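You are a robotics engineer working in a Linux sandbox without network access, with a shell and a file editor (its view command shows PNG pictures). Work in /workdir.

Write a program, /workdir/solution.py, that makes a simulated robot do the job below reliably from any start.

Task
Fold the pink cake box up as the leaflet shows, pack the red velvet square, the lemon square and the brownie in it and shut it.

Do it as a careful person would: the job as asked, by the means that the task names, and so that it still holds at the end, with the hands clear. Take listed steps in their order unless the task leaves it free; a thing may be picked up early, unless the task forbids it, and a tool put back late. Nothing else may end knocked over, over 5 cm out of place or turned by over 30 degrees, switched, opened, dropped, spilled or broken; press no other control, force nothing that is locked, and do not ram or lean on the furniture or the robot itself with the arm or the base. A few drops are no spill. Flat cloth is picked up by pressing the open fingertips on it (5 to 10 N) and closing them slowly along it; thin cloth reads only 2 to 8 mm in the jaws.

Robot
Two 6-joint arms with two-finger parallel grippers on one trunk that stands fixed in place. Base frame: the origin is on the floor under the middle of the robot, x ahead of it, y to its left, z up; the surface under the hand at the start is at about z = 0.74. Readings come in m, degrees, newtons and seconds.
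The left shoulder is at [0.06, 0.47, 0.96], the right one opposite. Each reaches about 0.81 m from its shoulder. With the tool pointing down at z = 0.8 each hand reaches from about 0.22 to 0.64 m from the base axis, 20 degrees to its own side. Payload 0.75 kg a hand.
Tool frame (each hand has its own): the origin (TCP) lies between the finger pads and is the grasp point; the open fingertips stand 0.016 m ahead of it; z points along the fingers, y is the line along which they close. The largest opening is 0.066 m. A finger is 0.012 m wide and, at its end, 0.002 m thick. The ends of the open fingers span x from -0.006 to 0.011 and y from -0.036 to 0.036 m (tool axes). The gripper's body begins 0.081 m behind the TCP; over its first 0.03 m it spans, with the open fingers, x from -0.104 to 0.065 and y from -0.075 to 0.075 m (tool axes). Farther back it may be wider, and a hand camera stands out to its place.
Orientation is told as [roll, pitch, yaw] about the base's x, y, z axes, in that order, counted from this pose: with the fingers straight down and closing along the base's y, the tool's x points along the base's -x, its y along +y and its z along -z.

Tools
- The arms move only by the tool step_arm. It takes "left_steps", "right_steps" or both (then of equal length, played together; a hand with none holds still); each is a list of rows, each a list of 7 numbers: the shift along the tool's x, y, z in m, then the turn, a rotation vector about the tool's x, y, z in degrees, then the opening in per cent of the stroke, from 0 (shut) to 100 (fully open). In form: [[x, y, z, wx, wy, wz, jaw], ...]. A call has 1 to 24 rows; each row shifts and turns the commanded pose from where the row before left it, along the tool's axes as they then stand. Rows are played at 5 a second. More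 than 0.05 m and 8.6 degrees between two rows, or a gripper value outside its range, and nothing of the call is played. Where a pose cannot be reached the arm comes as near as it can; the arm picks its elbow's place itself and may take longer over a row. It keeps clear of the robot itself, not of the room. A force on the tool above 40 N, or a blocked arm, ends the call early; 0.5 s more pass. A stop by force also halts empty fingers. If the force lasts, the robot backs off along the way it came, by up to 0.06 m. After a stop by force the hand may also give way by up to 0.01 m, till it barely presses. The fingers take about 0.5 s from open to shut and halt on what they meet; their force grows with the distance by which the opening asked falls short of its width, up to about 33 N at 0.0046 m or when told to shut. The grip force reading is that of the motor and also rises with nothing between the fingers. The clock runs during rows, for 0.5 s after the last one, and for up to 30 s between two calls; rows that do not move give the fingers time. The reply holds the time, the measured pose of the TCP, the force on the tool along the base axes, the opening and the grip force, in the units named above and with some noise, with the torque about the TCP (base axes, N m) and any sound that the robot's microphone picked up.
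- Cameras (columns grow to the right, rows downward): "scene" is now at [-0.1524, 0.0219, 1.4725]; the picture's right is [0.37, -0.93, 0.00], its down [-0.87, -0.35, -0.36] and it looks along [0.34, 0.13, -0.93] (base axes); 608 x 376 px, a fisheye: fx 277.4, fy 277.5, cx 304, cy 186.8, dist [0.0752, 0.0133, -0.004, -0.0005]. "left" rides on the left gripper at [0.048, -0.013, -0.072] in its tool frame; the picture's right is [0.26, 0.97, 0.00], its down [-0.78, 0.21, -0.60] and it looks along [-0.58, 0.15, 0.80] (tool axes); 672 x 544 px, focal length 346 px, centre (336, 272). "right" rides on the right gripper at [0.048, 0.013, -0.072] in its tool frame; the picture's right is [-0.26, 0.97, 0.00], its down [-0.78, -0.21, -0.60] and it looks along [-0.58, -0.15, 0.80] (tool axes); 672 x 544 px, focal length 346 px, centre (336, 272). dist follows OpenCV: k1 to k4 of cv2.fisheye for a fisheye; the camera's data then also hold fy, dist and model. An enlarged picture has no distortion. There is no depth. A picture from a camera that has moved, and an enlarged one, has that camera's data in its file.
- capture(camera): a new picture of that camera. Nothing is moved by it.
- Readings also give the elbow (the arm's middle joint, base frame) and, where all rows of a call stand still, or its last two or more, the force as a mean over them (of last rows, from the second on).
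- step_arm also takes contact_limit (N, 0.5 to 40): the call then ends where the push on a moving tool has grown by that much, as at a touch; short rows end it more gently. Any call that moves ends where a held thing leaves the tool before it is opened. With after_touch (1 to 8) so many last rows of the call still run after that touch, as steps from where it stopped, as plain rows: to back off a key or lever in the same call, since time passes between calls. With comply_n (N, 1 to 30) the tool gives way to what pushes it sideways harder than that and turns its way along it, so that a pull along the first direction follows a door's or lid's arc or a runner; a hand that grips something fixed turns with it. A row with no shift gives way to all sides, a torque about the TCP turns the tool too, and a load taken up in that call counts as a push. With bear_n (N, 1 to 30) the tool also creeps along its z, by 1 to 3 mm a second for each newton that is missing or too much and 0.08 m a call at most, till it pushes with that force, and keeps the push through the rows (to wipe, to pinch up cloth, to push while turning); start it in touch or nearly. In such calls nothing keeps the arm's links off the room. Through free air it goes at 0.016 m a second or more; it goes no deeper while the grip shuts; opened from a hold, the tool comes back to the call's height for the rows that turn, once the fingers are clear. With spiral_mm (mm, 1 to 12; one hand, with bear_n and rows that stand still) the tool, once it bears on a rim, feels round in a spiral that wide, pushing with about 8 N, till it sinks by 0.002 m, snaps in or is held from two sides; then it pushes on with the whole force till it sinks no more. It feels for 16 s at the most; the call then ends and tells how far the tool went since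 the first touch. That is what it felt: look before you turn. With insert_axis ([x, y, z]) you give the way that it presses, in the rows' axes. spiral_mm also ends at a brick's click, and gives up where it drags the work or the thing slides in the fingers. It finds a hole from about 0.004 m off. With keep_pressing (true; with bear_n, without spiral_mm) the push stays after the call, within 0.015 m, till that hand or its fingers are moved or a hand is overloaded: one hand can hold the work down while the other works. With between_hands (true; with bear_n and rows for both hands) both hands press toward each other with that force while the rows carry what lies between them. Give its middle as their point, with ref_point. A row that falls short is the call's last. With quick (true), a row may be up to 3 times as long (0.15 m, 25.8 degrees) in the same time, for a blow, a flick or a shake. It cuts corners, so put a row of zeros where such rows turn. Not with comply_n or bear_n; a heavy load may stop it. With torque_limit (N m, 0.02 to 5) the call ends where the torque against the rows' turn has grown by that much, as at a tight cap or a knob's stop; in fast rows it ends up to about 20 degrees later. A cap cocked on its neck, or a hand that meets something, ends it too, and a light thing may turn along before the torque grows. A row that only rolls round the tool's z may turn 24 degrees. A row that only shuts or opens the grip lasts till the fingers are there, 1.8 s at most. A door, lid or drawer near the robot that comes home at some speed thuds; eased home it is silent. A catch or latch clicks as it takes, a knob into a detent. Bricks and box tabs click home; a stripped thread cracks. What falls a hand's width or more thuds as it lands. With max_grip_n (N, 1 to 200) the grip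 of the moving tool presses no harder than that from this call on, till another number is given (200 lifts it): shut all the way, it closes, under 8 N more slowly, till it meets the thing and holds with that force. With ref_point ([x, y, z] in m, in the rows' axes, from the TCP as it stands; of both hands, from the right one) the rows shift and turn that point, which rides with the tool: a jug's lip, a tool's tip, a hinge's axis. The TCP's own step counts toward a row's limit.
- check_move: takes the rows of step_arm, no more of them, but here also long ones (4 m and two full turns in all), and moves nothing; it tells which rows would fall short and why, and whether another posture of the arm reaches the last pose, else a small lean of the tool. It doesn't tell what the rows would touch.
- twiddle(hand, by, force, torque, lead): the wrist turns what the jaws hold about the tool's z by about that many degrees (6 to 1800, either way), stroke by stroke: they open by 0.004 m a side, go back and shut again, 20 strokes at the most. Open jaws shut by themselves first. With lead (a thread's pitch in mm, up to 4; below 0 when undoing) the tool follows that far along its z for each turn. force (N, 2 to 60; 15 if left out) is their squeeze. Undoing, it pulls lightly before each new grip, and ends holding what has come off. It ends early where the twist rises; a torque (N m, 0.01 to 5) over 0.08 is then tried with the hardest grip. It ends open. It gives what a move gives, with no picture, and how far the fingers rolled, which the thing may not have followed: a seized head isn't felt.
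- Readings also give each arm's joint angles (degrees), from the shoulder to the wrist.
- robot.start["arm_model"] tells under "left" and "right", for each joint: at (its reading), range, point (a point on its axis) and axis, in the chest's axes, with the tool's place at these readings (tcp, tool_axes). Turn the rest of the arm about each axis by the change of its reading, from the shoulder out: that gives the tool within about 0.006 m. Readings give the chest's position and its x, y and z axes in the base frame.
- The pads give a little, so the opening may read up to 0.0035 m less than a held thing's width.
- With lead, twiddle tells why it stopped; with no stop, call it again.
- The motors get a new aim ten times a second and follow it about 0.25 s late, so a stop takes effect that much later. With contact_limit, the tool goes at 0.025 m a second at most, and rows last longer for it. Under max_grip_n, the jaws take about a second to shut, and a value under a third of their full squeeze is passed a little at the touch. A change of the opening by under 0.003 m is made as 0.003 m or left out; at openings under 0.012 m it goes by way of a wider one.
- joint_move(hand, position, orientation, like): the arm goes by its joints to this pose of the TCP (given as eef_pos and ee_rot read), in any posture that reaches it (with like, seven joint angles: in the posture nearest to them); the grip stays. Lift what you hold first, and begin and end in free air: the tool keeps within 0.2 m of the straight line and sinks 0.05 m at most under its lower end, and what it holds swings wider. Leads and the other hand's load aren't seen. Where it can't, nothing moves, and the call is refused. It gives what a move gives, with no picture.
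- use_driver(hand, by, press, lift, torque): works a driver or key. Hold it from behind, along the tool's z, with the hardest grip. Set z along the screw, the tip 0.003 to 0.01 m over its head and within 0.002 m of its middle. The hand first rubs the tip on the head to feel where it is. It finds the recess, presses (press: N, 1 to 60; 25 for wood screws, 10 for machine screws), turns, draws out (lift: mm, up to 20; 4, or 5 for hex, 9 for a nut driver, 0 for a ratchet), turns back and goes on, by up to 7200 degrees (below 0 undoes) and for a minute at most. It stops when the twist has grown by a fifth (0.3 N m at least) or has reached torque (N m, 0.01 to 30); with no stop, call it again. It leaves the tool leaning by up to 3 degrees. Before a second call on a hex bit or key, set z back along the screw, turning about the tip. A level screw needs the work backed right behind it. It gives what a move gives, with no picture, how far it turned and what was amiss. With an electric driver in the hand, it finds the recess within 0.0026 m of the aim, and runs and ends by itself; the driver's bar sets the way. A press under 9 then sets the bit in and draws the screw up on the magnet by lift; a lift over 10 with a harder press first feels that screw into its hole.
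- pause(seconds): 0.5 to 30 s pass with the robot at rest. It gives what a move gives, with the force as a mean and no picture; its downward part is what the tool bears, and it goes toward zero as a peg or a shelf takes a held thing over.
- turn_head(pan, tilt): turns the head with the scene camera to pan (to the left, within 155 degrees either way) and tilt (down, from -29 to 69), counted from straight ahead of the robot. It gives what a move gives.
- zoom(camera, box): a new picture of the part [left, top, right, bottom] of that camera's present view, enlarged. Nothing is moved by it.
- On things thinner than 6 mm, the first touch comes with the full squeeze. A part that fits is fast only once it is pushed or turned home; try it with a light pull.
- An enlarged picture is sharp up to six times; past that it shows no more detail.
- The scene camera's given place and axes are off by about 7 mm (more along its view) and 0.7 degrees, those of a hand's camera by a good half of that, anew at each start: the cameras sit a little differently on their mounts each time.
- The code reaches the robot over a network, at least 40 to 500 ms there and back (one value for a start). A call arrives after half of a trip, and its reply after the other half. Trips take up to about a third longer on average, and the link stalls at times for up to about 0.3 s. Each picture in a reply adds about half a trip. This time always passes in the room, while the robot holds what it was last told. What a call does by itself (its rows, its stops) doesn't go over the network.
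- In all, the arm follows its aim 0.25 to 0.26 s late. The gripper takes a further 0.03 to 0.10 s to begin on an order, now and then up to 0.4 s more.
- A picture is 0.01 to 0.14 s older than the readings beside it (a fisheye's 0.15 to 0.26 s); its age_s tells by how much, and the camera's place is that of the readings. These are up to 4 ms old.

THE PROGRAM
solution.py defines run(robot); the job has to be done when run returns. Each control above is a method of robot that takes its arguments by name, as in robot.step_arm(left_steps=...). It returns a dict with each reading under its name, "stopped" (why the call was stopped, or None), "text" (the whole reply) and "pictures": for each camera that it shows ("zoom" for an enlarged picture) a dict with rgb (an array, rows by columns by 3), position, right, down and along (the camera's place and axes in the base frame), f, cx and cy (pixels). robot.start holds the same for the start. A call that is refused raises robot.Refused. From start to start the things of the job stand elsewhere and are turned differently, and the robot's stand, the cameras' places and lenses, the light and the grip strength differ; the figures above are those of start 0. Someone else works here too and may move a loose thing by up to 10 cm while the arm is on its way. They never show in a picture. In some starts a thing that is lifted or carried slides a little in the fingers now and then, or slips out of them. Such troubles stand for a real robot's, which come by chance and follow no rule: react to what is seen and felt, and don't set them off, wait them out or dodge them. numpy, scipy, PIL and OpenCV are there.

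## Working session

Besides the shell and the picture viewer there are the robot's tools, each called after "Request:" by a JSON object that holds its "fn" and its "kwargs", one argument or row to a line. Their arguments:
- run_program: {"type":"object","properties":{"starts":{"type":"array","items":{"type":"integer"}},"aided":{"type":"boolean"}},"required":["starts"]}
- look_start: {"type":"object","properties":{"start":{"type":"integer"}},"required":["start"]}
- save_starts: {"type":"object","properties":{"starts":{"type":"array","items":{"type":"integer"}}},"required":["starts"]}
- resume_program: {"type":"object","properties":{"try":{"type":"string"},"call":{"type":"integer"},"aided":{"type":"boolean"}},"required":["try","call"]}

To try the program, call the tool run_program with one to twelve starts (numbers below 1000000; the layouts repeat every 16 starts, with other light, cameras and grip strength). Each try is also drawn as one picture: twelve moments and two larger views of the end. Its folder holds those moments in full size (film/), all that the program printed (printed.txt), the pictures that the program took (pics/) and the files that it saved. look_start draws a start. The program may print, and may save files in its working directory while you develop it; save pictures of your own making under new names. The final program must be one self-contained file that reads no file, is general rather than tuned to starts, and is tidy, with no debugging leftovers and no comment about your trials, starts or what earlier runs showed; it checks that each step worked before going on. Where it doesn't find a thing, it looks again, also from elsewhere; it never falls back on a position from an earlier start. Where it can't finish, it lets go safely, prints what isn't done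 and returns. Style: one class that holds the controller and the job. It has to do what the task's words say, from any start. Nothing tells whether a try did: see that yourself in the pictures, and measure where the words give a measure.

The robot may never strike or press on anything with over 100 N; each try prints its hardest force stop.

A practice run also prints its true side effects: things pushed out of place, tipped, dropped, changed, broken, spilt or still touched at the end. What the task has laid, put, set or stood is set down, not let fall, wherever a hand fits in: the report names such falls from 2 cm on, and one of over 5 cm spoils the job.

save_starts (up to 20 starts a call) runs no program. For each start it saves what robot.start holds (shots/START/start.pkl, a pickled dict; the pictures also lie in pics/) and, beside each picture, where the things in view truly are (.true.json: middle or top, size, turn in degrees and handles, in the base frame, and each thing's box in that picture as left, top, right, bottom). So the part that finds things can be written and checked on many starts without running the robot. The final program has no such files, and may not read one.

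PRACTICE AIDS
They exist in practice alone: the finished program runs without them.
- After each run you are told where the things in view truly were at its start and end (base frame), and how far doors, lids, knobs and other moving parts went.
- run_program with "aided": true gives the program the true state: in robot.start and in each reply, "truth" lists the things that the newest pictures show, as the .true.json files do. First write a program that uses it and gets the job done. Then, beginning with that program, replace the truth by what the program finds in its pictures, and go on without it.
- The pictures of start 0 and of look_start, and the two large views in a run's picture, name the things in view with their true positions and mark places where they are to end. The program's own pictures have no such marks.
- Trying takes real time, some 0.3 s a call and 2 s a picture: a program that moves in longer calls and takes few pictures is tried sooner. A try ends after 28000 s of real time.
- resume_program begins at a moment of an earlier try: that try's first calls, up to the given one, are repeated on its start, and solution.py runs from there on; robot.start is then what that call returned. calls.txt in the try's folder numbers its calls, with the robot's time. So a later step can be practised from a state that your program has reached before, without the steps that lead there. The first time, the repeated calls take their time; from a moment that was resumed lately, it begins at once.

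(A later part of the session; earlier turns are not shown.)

```bash
cd /workdir && cat src/p4_fold.py
```

```text
    # ------------------------------------------------------------------ ways of handling the card

    def expect(self, changes):
        """Note the hinge angles that the next look should find if the step works."""
        self.expected.update(changes)

    def pinch(self, name, at, R, angles, lead=0., force=ZERO, moment=0., jaw=0.):
        """The waypoint that holds a panel at a place of the flat blank, turned ahead of it by `lead`."""
        Q, t = panel_poses({**self.angle, **angles})[name]
        axis = Q @ PANELS[name].axis
        return Way(Q @ [*at, CARD / 2] + t, turn(axis, lead) @ Q @ R, jaw, np.array(force, float), axis * moment)

    def take_hold(self, hands, way, height, grip):
        """Come along the open fingers to the waypoint and pinch there."""
        plans = dict(self.each(hands, way))
        self.fly(hands, lambda hand: drawn_back(plans[hand], 38), height)
        self.go(hands, lambda hand: [plans[hand]], step=10, hold=1)
        self.settle(hands, rounds=2)
        self.set_jaws(hands, 0, 5, max_grip_n=grip)

    def pin_floor(self, hand, u=2, v=52, lean=-16):
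        """Hold the floor down with both fingertips; return the call that takes the hand away again."""
        jaw = 26 if hand in self.locked else STROKE

        def way(z, v=v, force=0):
            R = leaning(lean, 0, x=U + .6 * V * (v > 200))
            return Way(np.array([u - z / 4, v, z]), R, jaw, -force * UP)

        self.fly(hand, way(85, 230), 90)
        self.go(hand, [way(85), way(14)], step=20, hold=1)
        self.settle(hand, 2)
        self.go(hand, [way(3.5), way(3.5, force=16)], step=4, hold=2)
        return lambda: self.go(hand, [way(4), way(20), way(85), way(85, 230)], step=20)

    def feel_table(self, hand):
        """Touch the table from 6 mm above it; return by how much it is higher than reckoned."""
        self.settle(hand, 2)
        here = self.aim(hand)
        self.go(hand, [here._replace(p=here.p - 9 * UP, force=-2 * UP)], step=2, hold=2)
        height = self.reached(hand).p[2] - here.p[2] + 6
        self.go(hand, [here._replace(p=here.p + height * UP)], step=3)
        return height

    def carry_box(self, way):
        """Take both hands, each at way(hand, heading of the box), and the box with them to the work place."""
        gap = WORK_PLACE - self.box
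        count = int((np.hypot(*gap[:2]) * 1000 + abs(gap[2]) * 140) / 5) + 1
        places = [self.box + gap * (k + 1) / count for k in range(count)]
        self.box = WORK_PLACE.copy()
        self.play({hand: self.line(hand, [self.to_base(hand, way(hand, place[2]), place) for place in places], 25, 8)
                   for hand in BOTH}, 2)
        lag = {hand: self.aim(hand).p - self.reached(hand).p for hand in BOTH}

        def beyond(hand):
            goal = way(hand, 0)
            return [goal._replace(p=goal.p + [lag[hand][0], (lag[hand][1] - lag[OTHER[hand]][1]) / 2, 0])]

        self.go(BOTH, beyond, step=3, hold=2)

    def straddle(self, hands, edge, out, R, span, press):
        """Set one finger against a panel's edge and let the other bear behind its crease.

        Return the call that rolls hands about the bearing finger. Each of its stages gives the roll, the
        opening (None to squeeze), the moment on the crease, the share of the press and the height.
        """
        hinge = np.cross(out, UP)
        edge = np.array([*edge, 4.9 * abs(R[2, 0])])
        level = -np.degrees(CARD / span)
        bearing = -press * (UP + out / 6)

        def beyond_edge(hand, finger):
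            now = self.reached(hand)
            return (now.p - edge) @ out + finger * abs(now.R[:, 1] @ out) * self.opening(hand) / 2

        def nudge(gap, z, roll=-6, share=0.):
            Q = turn(hinge, roll)
            half = Q @ out * span / 2
            return Way(edge + z * UP + out * gap - half, Q @ R, span,
                       bearing * share, np.cross(half, .8 * press * share * UP) / 1000)

        def rolled(hand, roll, jaw=None, moment=0., share=1., z=0):
            Q = turn(hinge, roll + level)
            half = Q @ out * (jaw or self.opening(hand)) / 2
            return Way(edge + out * heel[hand] + (CARD + z + 2 * sind(roll)) * UP + half, Q @ R, jaw or span - 17,
                       bearing * share, np.cross(half, press * share * UP) / 1000 + moment * hinge)

        def roll(hands, stages, ang=2, **options):
            self.go(hands, lambda hand: [rolled(hand, *stage) for stage in stages], step=10, ang=ang, **options)
            return all(self.opening(hand) > span - 13 for hand in heel)

        self.fly(hands, nudge(6, 7), 85)
        self.settle(hands, .8)
        self.go(hands, [nudge(6, 0), nudge(-3, 0)], step=2, hold=1)
        self.go(hands, lambda hand: [nudge(beyond_edge(hand, 1), 0, level, k) for k in (.2, 1)], ang=2, hold=2)
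        heel = {hand: beyond_edge(hand, -1) for hand, _ in self.each(hands, None)}
        return roll

    def prise(self, hands, edge, out, R, span, top, moment):
        """Lift a flat panel by squeezing its edge. That hold is slight, so two hands take a deeper one in turn."""
        roll = self.straddle(hands, edge, out, R, span, 16)
        holding, at = roll(hands, [(0,)], hold=4, max_grip_n=8), 0
        if hands == BOTH:
            holding = holding and roll(hands, [(7, None, moment / 2)])
            for hand in BOTH:
                holding = holding and roll(hand, [(7, STROKE), (0, STROKE)], hold=1)
                holding = holding and roll(hand, [(0, None, moment / 2)], hold=3)
        while holding and at < top:
            at += 8
            holding = roll(hands, [(at, None, moment * min(1, at / 15), np.interp(at, [16, 40], [1, .5]))],
                           max_grip_n=min(7 + at / 4, 12))
        roll(hands, [(.7 * at, None, 0, .4), (.4 * at, None, 0, .3),
                     (.4 * at, span, 0, 0, 1), (.3 * at, STROKE, 0, 0, 4), (.2 * at, STROKE, 0, 0, 70)], 3)

    # ------------------------------------------------------------------ the leaflet's steps

    def slide_blank(self):
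        """Slide the blank to the work place under the fingertips of both hands."""
        spot = (70, 95, 2) if self.angle['back'] < 20 else (0, 142, 2)

        def way(hand, heading=self.box[2], force=8):
            R = expm(-SIDE[hand] * heading * UP) @ leaning(0, 16, x=-U)
            return touching(spot, R, -UP, force=-force * UP)

        self.fly(BOTH, lambda hand: drawn_back(way(hand), 14), 100)
        self.settle(BOTH, 2)
        self.go(BOTH, lambda hand: [way(hand, force=0), way(hand)], step=4, hold=2)
        self.carry_box(way)
        self.rise(BOTH, 25)

    def shift_box(self):
        """Move the standing box by its side walls."""
        def way(z, jaw):
            return Way(np.array([0, 104.5, z]), leaning(-12, 4, x=-U), jaw)

        self.take_hold(BOTH, way(42, 33), 90, 15)
        self.go(BOTH, [way(45, 0)])
        self.carry_box(lambda *_: way(45, 0))
        self.go(BOTH, [way(42, 0)], hold=1)
        self.let_go(BOTH, 33, 50)

    def prise_front(self):
        self.expect({'front': 21})
        self.prise(BOTH, (-102, 90), -U, leaning(0, 20, y=U), 63, 48, .2)

    def squeeze_front(self):
        """Fold the raised front wall far over by shutting the jaws on it."""
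        now = self.angle['front']
        self.expect({'front': 68})
        roll = self.straddle(BOTH, (-44 - 58 * cosd(now), 90), -U, leaning(0, 20, y=U), 58 * cosd(now) + 9, 9)
        stages = zip((6, 14, 22, 28, 32, 34, 35, 36), (0, .15, .35, .55, .75, .87, .94, 1))
        roll(BOTH, [(a, 1 + 58 * cosd(now + (90 - now) * k), .2, min(1, 1.4 - .7 * k)) for a, k in stages],
             hold=3, max_grip_n=20)
        roll(BOTH, [(24, 6, 0, .6), (12, 20, 0, .4), (4, 40, 0, 0, 2), (0, 50, 0, 0, 70)], 4)

    def prise_wing(self):
        now = self.angle['right wing']
        self.expect({'right wing': now + 8})
        self.prise('right', (151, 97.2 + 47.8 * cosd(now)), V, leaning(-37, 0, y=V), 55, 32, .15)

    def roll_back(self):
        """Take the lid by its right wing and swing it, and the back wall with it, far over the floor."""
        top = 148
        self.expect({'back': 78, 'right wing': 10, 'front': self.angle['front']})

        def way(a, load=1.):
            skew = np.interp(a, [10, 60, 110, 150], [8, 32, 32, 22])
            force = [np.interp(a, [5, 20, 60, 75, 90, 105, 125, 150], f) * load for f in (
                [0, -1.5, -4.5, -4.5, -3.5, -2, -1, 0], [0] * 8, [0, 4, 0, -5, -11, -12, -10, -8])]
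            angles = {'back': a, 'lid': np.interp(a, [0, 20, 110, 150], [0, 5, 6, 12]) * load,
                      'left wing': np.interp(a, [10, 30, 60, 90, 150], [53, 42, 28, 12, -30])}
            return self.pinch('left wing', (140, 119), frame((-sind(skew), -cosd(skew), 0), UP), angles, force=force)

        def scoop(u, v, z):
            return touching((u, v, z), leaning(0, 46, y=UP), -UP, 46)

        unpin = self.pin_floor('left', -2, -10, -20)
        self.fly('right', scoop(150, 156, 5), 70)
        self.settle('right', .8)
        self.go('right', [scoop(150, 149, 3.5), scoop(150, 138, 3.5), scoop(148, 130, 10), scoop(144, 124, 20),
                          scoop(142, 116, 20)], step=3)
        self.go('right', [way(10, 0)], step=3, hold=5, max_grip_n=20)
        self.go('right', [way(a) for a in (15, *range(20, 91, 10))], step=8, ang=4, hold=1)
        unpin()
        self.go('right', [way(a) for a in np.linspace(98, top, 8)], step=8, ang=4, hold=1)
        self.go('right', [way(a, max(.15, (a - 95) / (top - 95))) for a in np.linspace(top - 8, 96, 7)], step=8, ang=4)
        self.let_go('right', STROKE, 80)

    def sweep_ear(self, hand, wall):
        """Sweep an ear inward with the shut fingertips."""
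        g, leans = (-1, [6, 6, 10]) if wall == 'front' else (1, [12, 0, -8])
        self.expect({f'{hand} {wall} ear': 70, wall: self.angle[wall]})

        def way(a, r=29, gap=0, force=0.):
            Q, t = panel_poses({wall: self.angle[wall] + 6 * cosd(a) * (gap == 0)})[wall]
            normal = Q @ [0, -sind(a), cosd(a)]
            p = Q @ [62 * g, 105 + r * cosd(a), CARD / 2 + r * sind(a)] + t - normal * (CARD / 2 + gap)
            R = leaning(np.interp(a, [0, 70, 150], leans), 42, x=-U)
            return touching(p, R, normal * [1, 1, 0], force=normal * force)

        self.fly(hand, way(0, 56, 20), 70)
        self.go(hand, [way(0, 29, 16)], step=10)
        self.go(hand, [way(a, force=2.5 * min(1, a / 15)) for a in range(0, 136, 15)], step=5, hold=1)
        self.go(hand, [way(a) for a in (120, 105, 90, 75)] + [way(65, 29, 8), way(65, 45, 45)], step=8)

    def fold_ears(self, hand):
        unpin = self.pin_floor(OTHER[hand])
        for wall in ('front', 'back'):
            if self.angle[f'{hand} {wall} ear'] < EAR_IN:
                self.sweep_ear(hand, wall)
        unpin()

    def side_edge(self, hand):
        """Where the free edge of a side's inner wall is."""
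        return side_point(*(self.angle[f'{hand} {part}'] for part in ('outer', 'top', 'inner')), 54.6)[0]

    def prise_side(self, hand):
        self.expect({hand + ' inner': self.angle[hand + ' inner'] + 9, hand + ' outer': 0})
        self.prise(hand, (-22, self.side_edge(hand)[1]), V, leaning(-16, 0, y=V), 59, 32, .2)

    def lift_side(self, hand):
        """Scoop a side up from below with one finger, so that it stays part way up."""
        self.expect({hand + ' outer': 29, hand + ' inner': 12})

        def way(v, z, lean=38, force=ZERO):
            return touching((-20, v, z), leaning(3, lean, x=-U), -UP, STROKE, force)

        def swung(a):
            r = np.interp(a, [10, 40], [109, 102])
            return way(108 + r * cosd(a), r * sind(a), np.interp(a, [0, 30, 80], [38, 44, 34]),
                       (0, -2 * sind(a), 2 * cosd(a)))

        unpin = self.pin_floor(OTHER[hand])
        self.fly(hand, way(238, 6), 70)
        table = self.feel_table(hand)
        self.go(hand, [way(235, table + 2)], step=3)
        self.settle(hand, .7)
        self.go(hand, [way(230, table + 2), way(224, table + 2.5, force=-V), way(222, table + 8, force=UP - 2 * V),
                       way(218, 18, force=2 * UP - 2 * V)], step=3, hold=1)
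        if self.reached(hand).p[1] > self.aim(hand).p[1] + 4:
            raise Trouble('the finger did not get under the side wall')
        self.go(hand, [swung(a) for a in range(14, 75, 6)], step=6, hold=1)
        self.go(hand, [way(108 + 102 * cosd(a), 102 * sind(a)) for a in (60, 45, 30)] + [way(250, 70)], step=15)
        unpin()

    def roll_side(self, hand):
        """Stand the outer wall up, roll the inner wall over the ears and squeeze the two together."""
        outer, top, inner = (self.angle[f'{hand} {part}'] for part in ('outer', 'top', 'inner'))
        self.expect({hand + ' outer': 90, hand + ' top': 88, hand + ' inner': 92, 'front': self.angle['front']})

        def way(outer, top, inner, r, force=3, gap=0, lean=None):
            """One finger on the inner wall; once that has turned over, the other backs the outer wall."""
            p, normal = side_point(outer, top, inner, r, gap)
            bend = outer + top + inner
            if lean is None:
                lean = min(np.interp(bend, [100, 180, 220], [36, 26, 10]) + max(0, 80 - outer) * (bend > 125), 42)
            R = leaning(np.interp(bend, [165, 235], [0, -27]), lean, x=-U)
            outward = np.array([0, sind(outer), -cosd(outer)])
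            slack = np.interp(bend, [120, 180, 270], [12, 4, 1.4]) + gap
            rim = (108 * V + 58 * np.cross(U, outward) + slack * outward - p) @ R
            jaw = max(((108 * V - p) @ outward + slack) / (R[:, 1] @ outward), (rim[1] + .1 * rim[2]) * (lean < 0))
            jaw = np.clip(jaw, 0, STROKE) * (bend > 125)
            return Way(p + R[:, 1] * (jaw / 2 + np.interp(bend, [140, 220], [2.2, 0])), R, jaw, normal * force)

        def squeeze(top, inner, lean):
            return way(90, top, inner, 47, 0, 0, lean)._replace(jaw=0)

        if top + inner < 70:
            # A push close to the creases, against the ears' spring, breaks the top one; else the inner takes all.
            stages = [(outer, top, inner, 68, 0, 14), (outer, top, inner, 42, 0, 12), (outer, top, inner, 42, 0, 1),
                      (outer + 10, top + 4, inner + 3, 40, 1), (max(55, outer + 10), 5, 18, 30, 2), (70, 4, 16, 14, 2),
                      (82, 3, 16, 4, 2), (97, 6, 22, 4, 3), (102, 12, 32, 6, 4), (102, 28, 36, 7, 5),
                      (98, 48, 36, 10, 5), (90, 62, 36, 30, 3)]
        else:
            half = (top + inner) / 2
            stages = [(outer, half, half, 46, 0, 14), (outer, half, half, 46, 0, 4),
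                      ((outer + 85) / 2, half, half, 47, 1)]
        self.clicked[hand], self.pressed[hand] = False, 0
        unpin = self.pin_floor(OTHER[hand])
        self.fly(hand, way(*stages[0]), 90)
        self.go(hand, [way(*stage) for stage in stages[1:] + [(88, 78, 38, 46)]], step=6, hold=1)
        unpin()
        # With the wrist leaning inward, the closing jaws also lift the tab over the floor.
        self.go(hand, [way(88, 92, 42, 47), way(88, 100, 46, 47, 1, 0, 0), way(90, 102, 54, 47, 0, 0, -13)],
                step=4, ang=3)
        self.go(hand, [squeeze(84, 82, -13)], step=3, hold=5, max_grip_n=200)
        self.go(hand, [squeeze(72, 108, -2)], step=3, ang=2, hold=2)
        home = squeeze(90, 90, -2)
        for grip, force in ((10, 14), (17, 22), (24, 28)):
            self.go(hand, [home._replace(p=home.p - 2 * UP, force=-force * UP)], step=2, hold=4, max_grip_n=grip)
            if self.clicked[hand]:
                break
        self.go(hand, [home], hold=1)
        # A wall that isn't locked springs open between the fingers and would lift the box with them.
        unpin = None if self.clicked[hand] else self.pin_floor(OTHER[hand])
        self.set_jaws(hand, 40, 3)
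        self.rise(hand, 100)
        if unpin:
            unpin()

    def seat_tab(self, hand):
        """Press on a side wall's top until its tab clicks into the slot."""
        def way(z, force=0):
            return Way(np.array([0., 101, z]), leaning(-10, 0, x=V), 0, -force * UP)

        self.expect({hand + ' outer': 90})
        self.pressed[hand] += 1
        self.fly(hand, way(75), 90)
        self.settle(hand)
        self.go(hand, [way(67), way(62, 10)], step=2, hold=2)
        for force in (16, 22, 27, 31):
            if not self.clicked[hand]:
                self.go(hand, [way(60, force)], hold=3)
        self.go(hand, [way(62), way(90)], step=10)

    def stand_front(self):
        """Bring the front wall upright, where the ears' friction keeps it."""
        now = self.angle['front']
        self.expect({'front': 90})

        def way(a, *load, **jaw):
            return self.pinch('front', (-77, 30), frame((cosd(12), -sind(12), 0), UP), {'front': a}, *load, **jaw)

        self.take_hold('left', way(now, 8, jaw=36), 110, 200)
        self.go('left', [way(now + 5, 5, -5 * UP, .1), way(max(80, now + 5), 7, -10 * UP, .3),
                         way(88, 8, -10 * UP, .35)], step=5, ang=3, hold=2)
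        self.go('left', [way(85, 0, -3 * UP)])
        self.let_go('left', 20, 50)

    def flap_pinch(self, a, load=0., jaw=0, **angles):
        return self.pinch('flap', (218, 70), frame((-cosd(70), -sind(70), 0), UP), {'flap': a, **angles},
                          6 * load, (-1, 0, -4) if load else ZERO, .18 * load, jaw)

    def fold_flap(self):
        """Bend the tuck flap over with both hands; it is left springy, which later holds the lid shut."""
        now, top, rest, way = self.angle['flap'], 118, 65, self.flap_pinch
        self.expect({'flap': 61, 'back': self.angle['back']})
        self.take_hold(BOTH, way(now, jaw=40), 150, 30)
        self.go(BOTH, [way(a, min(1, (a - now) / 20)) for a in np.linspace(now + 6, top, 15)], step=8, ang=4, hold=1)
        self.go(BOTH, [way(rest + k * (top - rest), k) for k in (.75, .5, .25, .01)], step=8, ang=4)
        self.let_go(BOTH, 15, 60)

    def wing_pinch(self, a, load=0., jaw=0, **angles):
        return self.pinch('left wing', (146, 126), frame((-cosd(44), -sind(44), 0), -UP), {'left wing': a, **angles},
                          5 * load, (-1, 0, -3) if load else ZERO, .15 * load, jaw)

    def hold_wings(self, hands):
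        self.take_hold(hands, lambda hand: self.wing_pinch(self.angle[hand + ' wing'], jaw=40), 130, 25)

    def fold_wings(self):
        """Bend both wings past square, one after the other, while the other hand steadies the lid."""
        top, rest, way = 104, 56, self.wing_pinch
        self.expect({'left wing': 54, 'right wing': 54, 'back': self.angle['back']})
        self.hold_wings(BOTH)
        self.go(BOTH, lambda hand: [way(a, 1) for a in np.linspace(self.angle[hand + ' wing'], rest, 5)[1:]],
                step=8, ang=4, hold=1)
        for hand in BOTH:
            self.go(hand, [way(a, 1) for a in np.linspace(rest + 8, top, 5)], step=8, ang=4, hold=1)
            self.go(hand, [way(rest + k * (top - rest), k) for k in (.75, .5, .25, .01)], step=8, ang=4)
        self.let_go(BOTH, 15, 60)

    def square_wing(self, hand):
        """Squeeze a wing flat on the lid. It springs back to a little past square, and so clears the side wall."""
        now = self.angle[hand + ' wing']
        self.expect({hand + ' wing': 100})
        Q, t = panel_poses(self.angle)['lid']

        def on_lid(v, front, back, force=ZERO):
            """One finger so far in front of the lid's outer face and the other so far behind it."""
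            return Way(Q @ [149, v, (front - back) / 2] + t, Q @ frame((-sind(14), -cosd(14), 0), UP),
                       front + back, force)

        def sweep(a, gap=0., push=0.):
            normal = np.array([0, -sind(a), cosd(a)])
            _, v, height = [0, 97.2 + 36 * cosd(a), CARD / 2 + 36 * sind(a)] - normal * (CARD / 2 + gap)
            return on_lid(v, height, np.interp(a, [80, 100, 125, 160], [14, 10, 4, 0]), normal * V * push)

        self.hold_wings(OTHER[hand])
        self.fly(hand, drawn_back(sweep(now, 1), 25), 130)
        self.go(hand, [drawn_back(sweep(now, 1), 3)], step=8)
        self.settle(hand, rounds=2)
        self.go(hand, [sweep(a, 0, min(2.5, (a - now) / 12)) for a in np.linspace(now + 8, 160, 11)]
                + [on_lid(61, 4, -4)], step=6, hold=6, max_grip_n=200)
        self.go(hand, [on_lid(63, 23, 3), on_lid(68, 58, 8)], step=4, hold=2)
        self.go(hand, [on_lid(135, 58, 8)], step=15)
        self.let_go(OTHER[hand], 15, 60)

    def stand_back(self):
        """Take the box to the work place by the lid's wings, press it down there and bring its back wall upright."""
        now = self.angle['back']
        self.expect({'back': 89})

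        def way(hand, share=0., lid=0, force=ZERO):
            pinch = self.wing_pinch(self.angle[hand + ' wing'], back=now + share * (90 - now), lid=lid)
            return pinch._replace(force=force)

        self.hold_wings(BOTH)
        if self.strayed(12, 4):
            self.carry_box(lambda hand, _: way(hand))
        self.go(BOTH, lambda hand: [way(hand, *stage) for stage in (
            (0, 0, -5 * UP), (.3, 6, -U - 6 * UP), (.65, 9, -U - 6 * UP), (1, 10, -U - 7 * UP), (1, 10, -U - 7 * UP),
            (.95, 2, -2 * UP))], step=6, hold=1)
        self.let_go(BOTH, 15, 60)

    def shut_lid(self):
        """Straddle the lid's front crease, curl the flap in and steer it down behind the front wall."""
        flap, start = self.angle['flap'], self.angle['back'] + self.angle['lid'] - 90
        self.expect({'lid': 85, 'flap': 95})

        def along(a):
            return np.array([-sind(a), 0, cosd(a)])

        def on_lid(lid, r, gap):
            return np.array([44, 68, 59.4]) + (84.2 - r) * along(lid) + gap * along(lid - 90)

        def way(outer, inner, force):
            du, _, dz = inner - outer
            R = turn(V, -np.degrees(np.arctan2(dz, du))) @ leaning(0, 29, y=U)
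            return Way((outer + inner) / 2 - 4.9 * R[:, 0], R, np.hypot(du, dz), -force * UP)

        def steer(lid, flap, r_flap, r_lid, force, gap=CARD / 2):
            """One finger on the flap and one on the lid, each that far from the crease between them."""
            lid += (start - 5) * max(0, 48 - lid) / 43
            outer = on_lid(lid, 0, 0) + r_flap * along(lid + flap) + gap * along(lid + flap - 90)
            return way(outer, on_lid(lid, r_lid, gap), force)

        def push(lid, r, force, gap=CARD / 2):
            return way(on_lid(lid, r, gap) - 64 * U, on_lid(lid, r, gap), force)

        self.fly(BOTH, steer(5, flap, 24, -3, 0, 13), 190)
        self.settle(BOTH, rounds=2)
        # The flap is curled against the resistance of the lid's hinge. The fingers bear down, or the box would slide.
        self.go(BOTH, [steer(5, flap + 8, 24, 4, .5), steer(12, 74, 24, 8, 2), steer(19, 82, 24, 12, 3),
                       steer(25, 94, 27, 22, 3), steer(31, 108, 30, 32, 3), steer(38, 117, 32, 42, 4)],
                step=5, hold=2, max_grip_n=200)
        self.go(BOTH, [steer(lid, 117, 32, 44, force) for lid, force in ((46, 4), (54, 4), (60, 5), (65, 6))],
                step=5, hold=2)
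        self.go(BOTH, [push(69, 43, 6), push(80, 42, 7), push(90, 40, 9)], step=4, hold=2)
        self.go(BOTH, [push(90, 40, 0), push(90, 40, 0, 15), push(90, 40, 0, 60)], step=6)

    def reopen_lid(self):
        """The flap has missed the box: hold the left wall down, and lift the lid back by the flap."""
        lid, flap = self.angle['lid'], self.angle['flap']
        self.expect({'lid': 10, 'flap': 56, 'back': 88})

        def on_wall(z, force=0):
            return touching((-8, 106, z), leaning(0, 25, y=U), -UP, 54, -force * UP)

        self.fly('left', drawn_back(on_wall(62), 15), 150)
        self.settle('left')
        self.go('left', [on_wall(62), on_wall(61, 16)], step=4, hold=2)
        self.take_hold('right', self.flap_pinch(flap, jaw=30), 150, 30)
        self.go('right', [self.flap_pinch(flap + (85 - flap) * k, k / 2, lid=lid * (1 - k))._replace(force=k * U)
                          for k in np.linspace(0, 1, 9)], step=6, ang=4, hold=5)
        self.go('right', [self.flap_pinch(60, lid=6)], step=6, ang=4)
        self.let_go('right', 15, 60)
        self.let_go('left', 54, 60)

    def press_lid(self):
        def way(z, force=0):
            return touching((-26, 55, z), leaning(0, 16, x=-U), -UP, 0, -force * UP)

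        self.expect({'lid': 90})
        self.fly(BOTH, way(95), 115)
        self.settle(BOTH, rounds=2)
        self.go(BOTH, [way(72), way(58, 5), way(57, 9)], step=3, hold=3)
        self.go(BOTH, [way(60, 1), way(70), way(100)], step=5)
```

```bash
cd /workdir && cat src/p1_head.py
```

```text
"""Fold a roll-end cake box from its flat blank, pack three cake squares in it and shut it.

Frames. The base frame is in metres. The box frame is in millimetres: its origin is under the
middle of the box's floor, u points toward the lid, v to the left and z up. Hand motions are
written for the left hand in the box frame and are mirrored in v for the right hand.
A hinge angle is 0 when flat and 90 when its panel stands as in the finished box.
"""
import re
from collections import namedtuple
from types import SimpleNamespace

import cv2
import numpy as np
from scipy.spatial.transform import Rotation

BOTH = ('left', 'right')
SIDE = {'left': 1, 'right': -1}
OTHER = {'left': 'right', 'right': 'left'}
U, V, UP = np.eye(3)
ZERO = np.zeros(3)

TABLE = 0.74                            # m
CARD = 2.8                              # mm, thickness of the board
WORK_PLACE = np.array([0.37, 0., 0.])   # x, y (m) and heading (rad) at which the box is folded
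EAR_IN = 42                             # degrees; from there on the side wall pushes an ear home
LOCKED_SIDE = {'front ear': 89, 'back ear': 89, 'outer': 90, 'top': 84, 'inner': 96}

STROKE = 66.                            # mm, widest opening of the jaws
TIP = np.array([0.0022, 0., 0.016])     # middle of the fingertips' ends, from the TCP
POINT_DOWN = np.diag([-1., 1., -1.])    # tool axes at roll = pitch = yaw = 0
JOINTS = [0, 1, 3, 4, 5, 6]             # those of the seven readings that move
STIFFNESS = np.array([70., 200., 260., 12., 40., 10.])              # N m / rad
FRICTION = np.radians([0.14, 0.9, 0.37, 0.14, 0.2, 0.15])           # lag of each joint
SAG = np.radians([0, 2.66, 1.45, 4.5, 2.6, 0])                      # for a metre of the weight's lever
# Spread of an arm's unknowns: joint offsets, tip offset, base offset, bending under its weight.
ARM_SPREAD = np.r_[np.radians([1, 1, 1, 2, 2, 3]), [0.003] * 3, [0.001] * 3, np.radians([1, 2, 5, 5])]

# Boxes that hold the open gripper: lowest and highest corner, from the fingertips (mm, tool axes).
GRIPPER = np.array([[(-12, -44, -22), (10, 44, 0)], [(-30, -62, -97), (27, 62, -35)],
                    [(-38, -75, -123), (22, 75, -97)], [(22, -24, -115), (66, 24, -92)],
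                    [(-122, -22, -162), (-40, 22, -113)]])
PLATFORM_EDGE = np.array([(.18, y, .83) for y in np.arange(-.6, .6, .01)])

# Where the hands' cameras view the flat blank from: u, v, z (mm), roll, pitch and spin (degrees).
SURVEY = [(-30, 130, 120, -10, 10, 0), (-30, 140, 80, -15, 20, -55), (0, 130, 100, -35, 15, -30),
          (20, 120, 90, -45, 0, 0), (-30, 110, 90, -40, -10, 30), (-50, 120, 110, -20, 0, 60),
          (-60, 120, 70, -10, 10, 20), (-60, 120, 100, -30, -15, -40)]

# A waypoint: middle of the fingertips (mm), tool axes, opening (mm), force (N) and moment (N m).
Way = namedtuple('Way', 'p R jaw force moment', defaults=(0., ZERO, ZERO))
Panel = namedtuple('Panel', 'parent pivot axis shape')
Camera = namedtuple('Camera', 'p R f centre')

# A cake square: its height (mm), its top's colour as a multiple of the table's, how far the tints
# of that colour may be off, and its slot in the box (left, right or middle).
Cake = namedtuple('Cake', 'height colour spread slot')
CAKES = {'lemon square': Cake(28, (1.57, 1.3, .29), (.4, .15, .45), 1),
         'brownie': Cake(25, (.51, .31, .21), (.45, .17, .22), -1),
         'red velvet square': Cake(30, (1.6, 1.47, 1.27), (.27, .08, .07), 0)}
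CAKE_HALF = 23.                         # mm, half a square's side


class Trouble(Exception):
    """A step can't go on as planned."""


def sind(a):
    return np.sin(np.radians(a))


def cosd(a):
    return np.cos(np.radians(a))


def unit(v):
    return np.asarray(v, float) / np.linalg.norm(v)


def expm(w):
    return cv2.Rodrigues(np.asarray(w, float))[0]


def logm(R):
    return Rotation.from_matrix(R).as_rotvec()


def turn(axis, degrees):
    return expm(np.asarray(axis) * np.radians(degrees))


def nearest_rotation(M):
    u, _, vt = np.linalg.svd(M)
    return u @ vt


def from_rpy(angles):
    return Rotation.from_euler('xyz', angles, degrees=True).as_matrix() @ POINT_DOWN


def to_rpy(R):
    return Rotation.from_matrix(R @ POINT_DOWN).as_euler('xyz', degrees=True)


def frame(z, y):
    """Tool axes with the fingers along z, closing as nearly as may be along y."""
    z = unit(z)
    y = unit(y - z * np.dot(y, z))
    return np.column_stack([np.cross(y, z), y, z])


def leaning(du, dv, x=None, y=None):
    """Tool axes with the wrist leaning off the vertical by du and dv degrees, and one more axis given."""
    tilt = np.hypot(du, dv) + 1e-9
    z = -np.array([du * sind(tilt) / tilt, dv * sind(tilt) / tilt, cosd(tilt)])
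    return frame(z, np.cross(z, x) if y is None else y)


def pinhole(picture):
    axes = nearest_rotation(np.column_stack([picture['right'], picture['down'], picture['along']]))
    return Camera(np.array(picture['position']), axes, picture['f'], np.array([picture['cx'], picture['cy']]))


def rays(cam, uv):
    return np.dstack([(uv - cam.centre) / cam.f, np.ones(uv.shape[:2])]) @ cam.R.T


def project(cam, X):
    """Pixels of the points X in a pinhole camera."""
    Y = (X - cam.p) @ cam.R
    return cam.centre + cam.f * Y[..., :2] / np.maximum(Y[..., 2:], 1e-3)


def sample(image, uv):
    uv = (uv - .5).astype('f4')
    return cv2.remap(image, uv[..., 0], uv[..., 1], cv2.INTER_LINEAR, borderMode=cv2.BORDER_REPLICATE)


def blur(image, sigma):
    return cv2.GaussianBlur(np.asarray(image, 'f4'), (0, 0), sigma)


def disc(size):
    return cv2.getStructuringElement(cv2.MORPH_ELLIPSE, (size, size))


def arc(u, v, radius, angles):
    return [(u + radius * cosd(a), v + radius * sind(a)) for a in angles]


def blank_panels():
    """The panels of the flat blank, each after the one it hangs on."""
    def whole(half):
        return half + [(u, -v) for u, v in half[::-1] if v]

    panels = {
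        'base': (None, (0, 0), V, whole([(-44, 108), (44, 108)])),
        'front': ('base', (-44, 0), V, whole(arc(-102, 0, 11, range(0, 91, 30)) + [(-102, 105), (-44, 105)])),
        'back': ('base', (44, 0), -V, whole([(44, 105), (102, 105)])),
        'lid': ('back', (102, 0), -V, whole([(102, 97.2), (186.2, 97.2)])),
        'flap': ('lid', (186.2, 0), -V, whole([(186.2, 92)] + arc(216.3, 70.5, 21.5, range(90, -1, -18))))}
    ear = [(47.2, 105), (47.2, 140.5), (50.8, 144), (84.3, 144), (99.3, 119), (99.3, 105)]
    wing = [(104.6, 97.2), (105.7, 106), (109.3, 115), (122.3, 131), (141, 145), (162.8, 145), (178.8, 97.2)]
    for side, g in SIDE.items():
        for name, parent, shape in [
                ('front ear', 'front', [(-u, v) for u, v in ear[::-1]]),
                ('back ear', 'back', ear),
                ('wing', 'lid', wing),
                ('outer', 'base', [(-45.3, 108), (-45.3, 166), (45.3, 166), (45.3, 108)]),
                ('top', side + ' outer', [(-41.6, 166), (-41.6, 173), (41.6, 173), (41.6, 166)]),
                ('inner', side + ' top', [(-41.6, 173), (-38.6, 227.6), (38.6, 227.6), (41.6, 173)])]:
            panels[f'{side} {name}'] = (parent, (0, g * shape[0][1]), g * U, [(u, g * v) for u, v in shape][::g])
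    return {name: Panel(parent, np.array([*pivot, CARD / 2]), axis, np.array(shape, float))
            for name, (parent, pivot, axis, shape) in panels.items()}


PANELS = blank_panels()
HINGES = list(PANELS)[1:]


def panel_poses(angles):
    """For each panel the rotation and shift that take it from the flat blank to the box frame."""
    poses = {'base': (np.eye(3), ZERO)}
    for name in HINGES:
        panel = PANELS[name]
        R, t = poses[panel.parent]
        Q = turn(panel.axis, angles.get(name, 0))
        poses[name] = (R @ Q, t + R @ (panel.pivot - Q @ panel.pivot))
    return poses


def side_point(outer, top, inner, r, gap=0.):
    """The point on the left inner wall's lower face that lies r mm from its crease, and the wall's normal."""
    R, t = panel_poses({'left outer': outer, 'left top': top, 'left inner': inner})['left inner']
    return R @ [0, 173 + r, -gap] + t, R[:, 2]


def blank_map():
    """A map of the flat blank, two cells a millimetre, that holds each panel's number plus one."""
    cells = np.zeros((1000, 1000), 'u1')
    for k, panel in enumerate(PANELS.values()):
        cv2.fillPoly(cells, [np.int32((panel.shape[:, ::-1] * 2 + 499.5) * 16)], k + 1, shift=4)
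    return cells


BLANK_MAP = blank_map()


def panel_at(P):
    cell = np.clip(P[..., :2] * 2 + 500, 0, 999).astype(int)
    return BLANK_MAP[cell[..., 0], cell[..., 1]].astype(int) - 1


def cut_edges():
    """Points along the blank's cut edges, with their outward normals, lengths and panels."""
    rows = []
    for k, panel in enumerate(PANELS.values()):
        for a, b in zip(panel.shape, np.roll(panel.shape, -1, 0)):
            length = np.linalg.norm(b - a)
            count = int(length / 4) + 1
            normal = np.array([a[1] - b[1], b[0] - a[0]]) / length
            for j in range(count):
                p = a + (b - a) * (j + .5) / count
                if panel_at(p + normal) < 0:
                    rows.append([*p, CARD / 2, *normal, 0, length / count, k])
    rows = np.array(rows)
    return SimpleNamespace(p=rows[:, :3], normal=rows[:, 3:6], length=rows[:, 6], panel=rows[:, 7].astype(int))


CUTS = cut_edges()


def draw_card(cam, angles, shape):
    """The box at half the picture's size: 1 on its pink faces, 0 beside it and on its cut edges."""
    poses = panel_poses(angles).values()
    image = np.zeros(np.multiply(shape, 4), 'u1')
    for (R, t), panel in zip(poses, PANELS.values()):
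        flat = panel.shape @ R.T[:2] + t
        uv = project(cam, np.vstack([flat, flat + CARD * R[:, 2]]))
        cv2.fillConvexPoly(image, cv2.convexHull(np.int32((uv * 2 - .5) * 16)), 255, shift=4)
    image = cv2.resize(image, shape[::-1], interpolation=cv2.INTER_AREA).astype('f4') / 255
    R, t = map(np.array, zip(*poses))
    X = np.einsum('nij,nj->ni', R[CUTS.panel], CUTS.p) + t[CUTS.panel]
    distance = np.linalg.norm(cam.p - X, axis=1)
    ray = (cam.p - X) / distance[:, None]
    facing = np.einsum('nij,nj,ni->n', R[CUTS.panel], CUTS.normal, ray)
    area = facing * CUTS.length * CARD * (cam.f / distance / 2) ** 2
    X, ray, area = X[area > 0], ray[area > 0], area[area > 0]
    start, way = (X - t[:, None]) @ R, ray @ R
    reach = (CARD / 2 - start[..., 2]) / (way[..., 2] + 1e-9)
    hidden = ((reach > 1) & (panel_at(start + reach[..., None] * way) == np.arange(len(R))[:, None])).any(0)
    cell, part = np.divmod(np.clip(project(cam, X[~hidden]) / 2 - .5, 0, np.subtract(shape[::-1], 2)), 1)
    for corner in ((0, 0), (0, 1), (1, 0), (1, 1)):
        col, row = (cell.astype(int) + corner).T
        np.subtract.at(image, (row, col), area[~hidden] * np.abs(1 - part - corner).prod(1))
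    return image


def halved(image):
    return cv2.resize(np.float32(image), (image.shape[1] // 2, image.shape[0] // 2), interpolation=cv2.INTER_AREA)


def pinkness(rgb):
    """At half size: how pink each pixel is, whatever its shade, and where no black arm is in the way."""
    smooth = blur(rgb, .8)
    r, g, b = smooth.transpose(2, 0, 1)
    excess = (r - g * np.percentile((r / (g + 1))[g > 50], 30)) * (b > .55 * g)
    level = np.percentile(excess, 95)
    around = np.maximum(cv2.dilate(excess, disc(5)), cv2.morphologyEx(excess, cv2.MORPH_CLOSE, disc(11)))
    pink = np.clip((excess / np.maximum(around, .45 * level) - .15) / .7, 0, 1)
    black = cv2.morphologyEx(np.uint8(smooth.max(2) < .42 * np.percentile(r, 60)), cv2.MORPH_OPEN, disc(11))
    return halved(pink), 1 - halved(cv2.dilate(black, disc(13)))


def table_grid(spacing, height=0.):
    """Points of the base frame, so many mm apart and above the table, over the part that the job uses."""
    x, y = np.mgrid[160:700:spacing, -520:460:spacing]
    return np.dstack([x, y, np.full(x.shape, height)]) / 1000 + UP * TABLE


def tints(rgb):
    """Brightness and two colour ratios, on a log scale."""
    r, g, b = np.moveaxis(np.log(np.minimum(rgb, 255) + 12.), -1, 0)
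    return np.stack([g, r - g, g - b], -1)


def likeness(rgb, colour, spread):
    return np.exp(-.5 * (((tints(rgb) - tints(colour)) / spread) ** 2).sum(-1)).astype('f4')


def in_picture(uv, image):
    return ((uv > 0) & (uv < image.shape[1::-1])).all(-1)


def table_colour(cam, rgb):
    """The colour of the table before the robot: of what isn't dark there, the less red part."""
    cells = table_grid(4)
    uv = project(cam, cells)
    pixels = sample(rgb, uv)[in_picture(uv, rgb) & (np.abs(cells - (.43, -.07, 0))[..., :2] < (.19, .35)).all(-1)]
    pixels = pixels[pixels[:, 1] > .6 * np.percentile(pixels[:, 1], 75)]
    ratio = pixels[:, 0] / pixels[:, 1]
    return np.median(pixels[ratio < 1.05 * np.percentile(ratio, 25)], 0)


def cake_outline(pose, z, half=CAKE_HALF):
    """Points of the base frame round a square, z mm above the table, for one pose or many."""
    pose = np.asarray(pose)[..., None]
    points = np.outer(1j ** np.arange(4), half + 1j * np.linspace(-16, 16, 5)).ravel() / 1000
    points = pose[..., 0, :] + 1j * pose[..., 1, :] + np.exp(1j * pose[..., 2, :]) * points
    return np.stack(np.broadcast_arrays(points.real, points.imag, TABLE + z / 1000), -1)


def fit_cake(cake, cam, rgb, pose, floor):
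    """The pose, near the given one, at which a cake's top and outline show clearly; else None."""
    top = floor + cake.height
    middle = sample(rgb, project(cam, cake_outline(pose * [1, 1, 0], top, 0)[None]))
    alike = likeness(rgb, np.median(middle[0], 0), cake.spread)
    for steps in ([.003, .003, .1], [.0006, .0006, .02]):
        poses = pose + np.mgrid[-8:9, -8:9, -8:9].reshape(3, -1).T * steps
        edge = cake_outline(poses, top)
        facing = ((cake_outline(poses, top, CAKE_HALF + 1) - edge) * (cam.p - edge)).sum(-1) > 0
        scores = []
        for margin in (1.5, 3.5, 6):
            inner = project(cam, cake_outline(poses, top, CAKE_HALF - margin))
            outer = project(cam, cake_outline(poses, top - facing * cake.height, CAKE_HALF + margin))
            scores.append((sample(alike, inner) - sample(alike, outer)).mean(1))
        best = np.sum(scores, 0).argmax()
        pose = poses[best]
    if scores[-1][best] > .62 and in_picture(outer[best], rgb).all():
        return pose


def descend(model, view, x, prior, spread, steps, blurs):
    """Gauss-Newton, from coarse to fine, on the difference between model(x) and the view's pinkness."""
    for sigma in blurs:
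        def residuals(x):
            return blur((model(x) - view.pink) * view.weight, sigma)[::2, ::2].ravel()

        r, h = residuals(x), steps * sigma / 1.5
        J = np.array([residuals(x + e * h) - r for e in np.eye(len(x))]).T / h
        used = np.abs(J).sum(1) > 1e-5
        J = J[used]
        for k in range(3):
            r = (residuals(x) if k else r)[used]
            weighted = J.T * (6 / sigma / (1 + (r / .4) ** 2))
            x = x - np.linalg.solve(weighted @ J + np.diag(spread ** -2.), weighted @ r + (x - prior) / spread ** 2)
    return x


def fit_edges(guess, X, along, out, contrast, reaches, spread):
    """Move a camera until the edge points X fall on the steps that contrast() finds across them."""
    def moved(x):
        return guess._replace(p=guess.p + x[:3], R=expm(x[3:]) @ guess.R)

    x, stay, index = np.zeros(6), np.diag(np.array(spread) ** -2.), np.arange(len(X))
    for reach in reaches:
        cam = moved(x)
        uv = project(cam, X)
        normal = (project(cam, X + along * 1e-4) - uv)[:, ::-1] * [-1, 1]
        normal /= np.linalg.norm(normal, axis=1, keepdims=True) + 1e-12
        normal *= np.sign(((project(cam, X + out * 1e-3) - uv) * normal).sum(1, keepdims=True))
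        offsets = np.arange(-reach - 1, reach + 1.1, .5)
        steps = contrast(uv[:, None] + normal[:, None] * offsets[:, None])
        offsets = offsets[2:-2]
        k = np.clip((steps * np.exp(-.5 * (offsets / reach) ** 2)).argmax(1), 1, len(offsets) - 2)
        before, peak, after = (steps[index, k + j] for j in (-1, 0, 1))
        shift = offsets[k] + np.clip(.25 * (before - after) / np.minimum(before - 2 * peak + after, -1e-3), -.5, .5)
        found = (peak > 15) & ((X - cam.p) @ cam.R[:, 2] > .03)
        J = np.column_stack([((project(moved(x + e * 1e-5), X) - uv) * normal).sum(1) / 1e-5 for e in np.eye(6)])
        dx, scale = np.zeros(6), max(reach / 5, .6)
        for _ in range(6):
            weighted = J.T * (found / (scale ** 2 + (shift - J @ dx) ** 2))
            dx = np.linalg.solve(weighted @ J + stay, weighted @ shift - stay @ x)
        x = x + dx
    return SimpleNamespace(cam=moved(x), found=found.sum(), matched=(found & (np.abs(shift - J @ dx) < 1.5)).sum(),
                           covariance=2 * np.linalg.inv(weighted @ J + stay))
```

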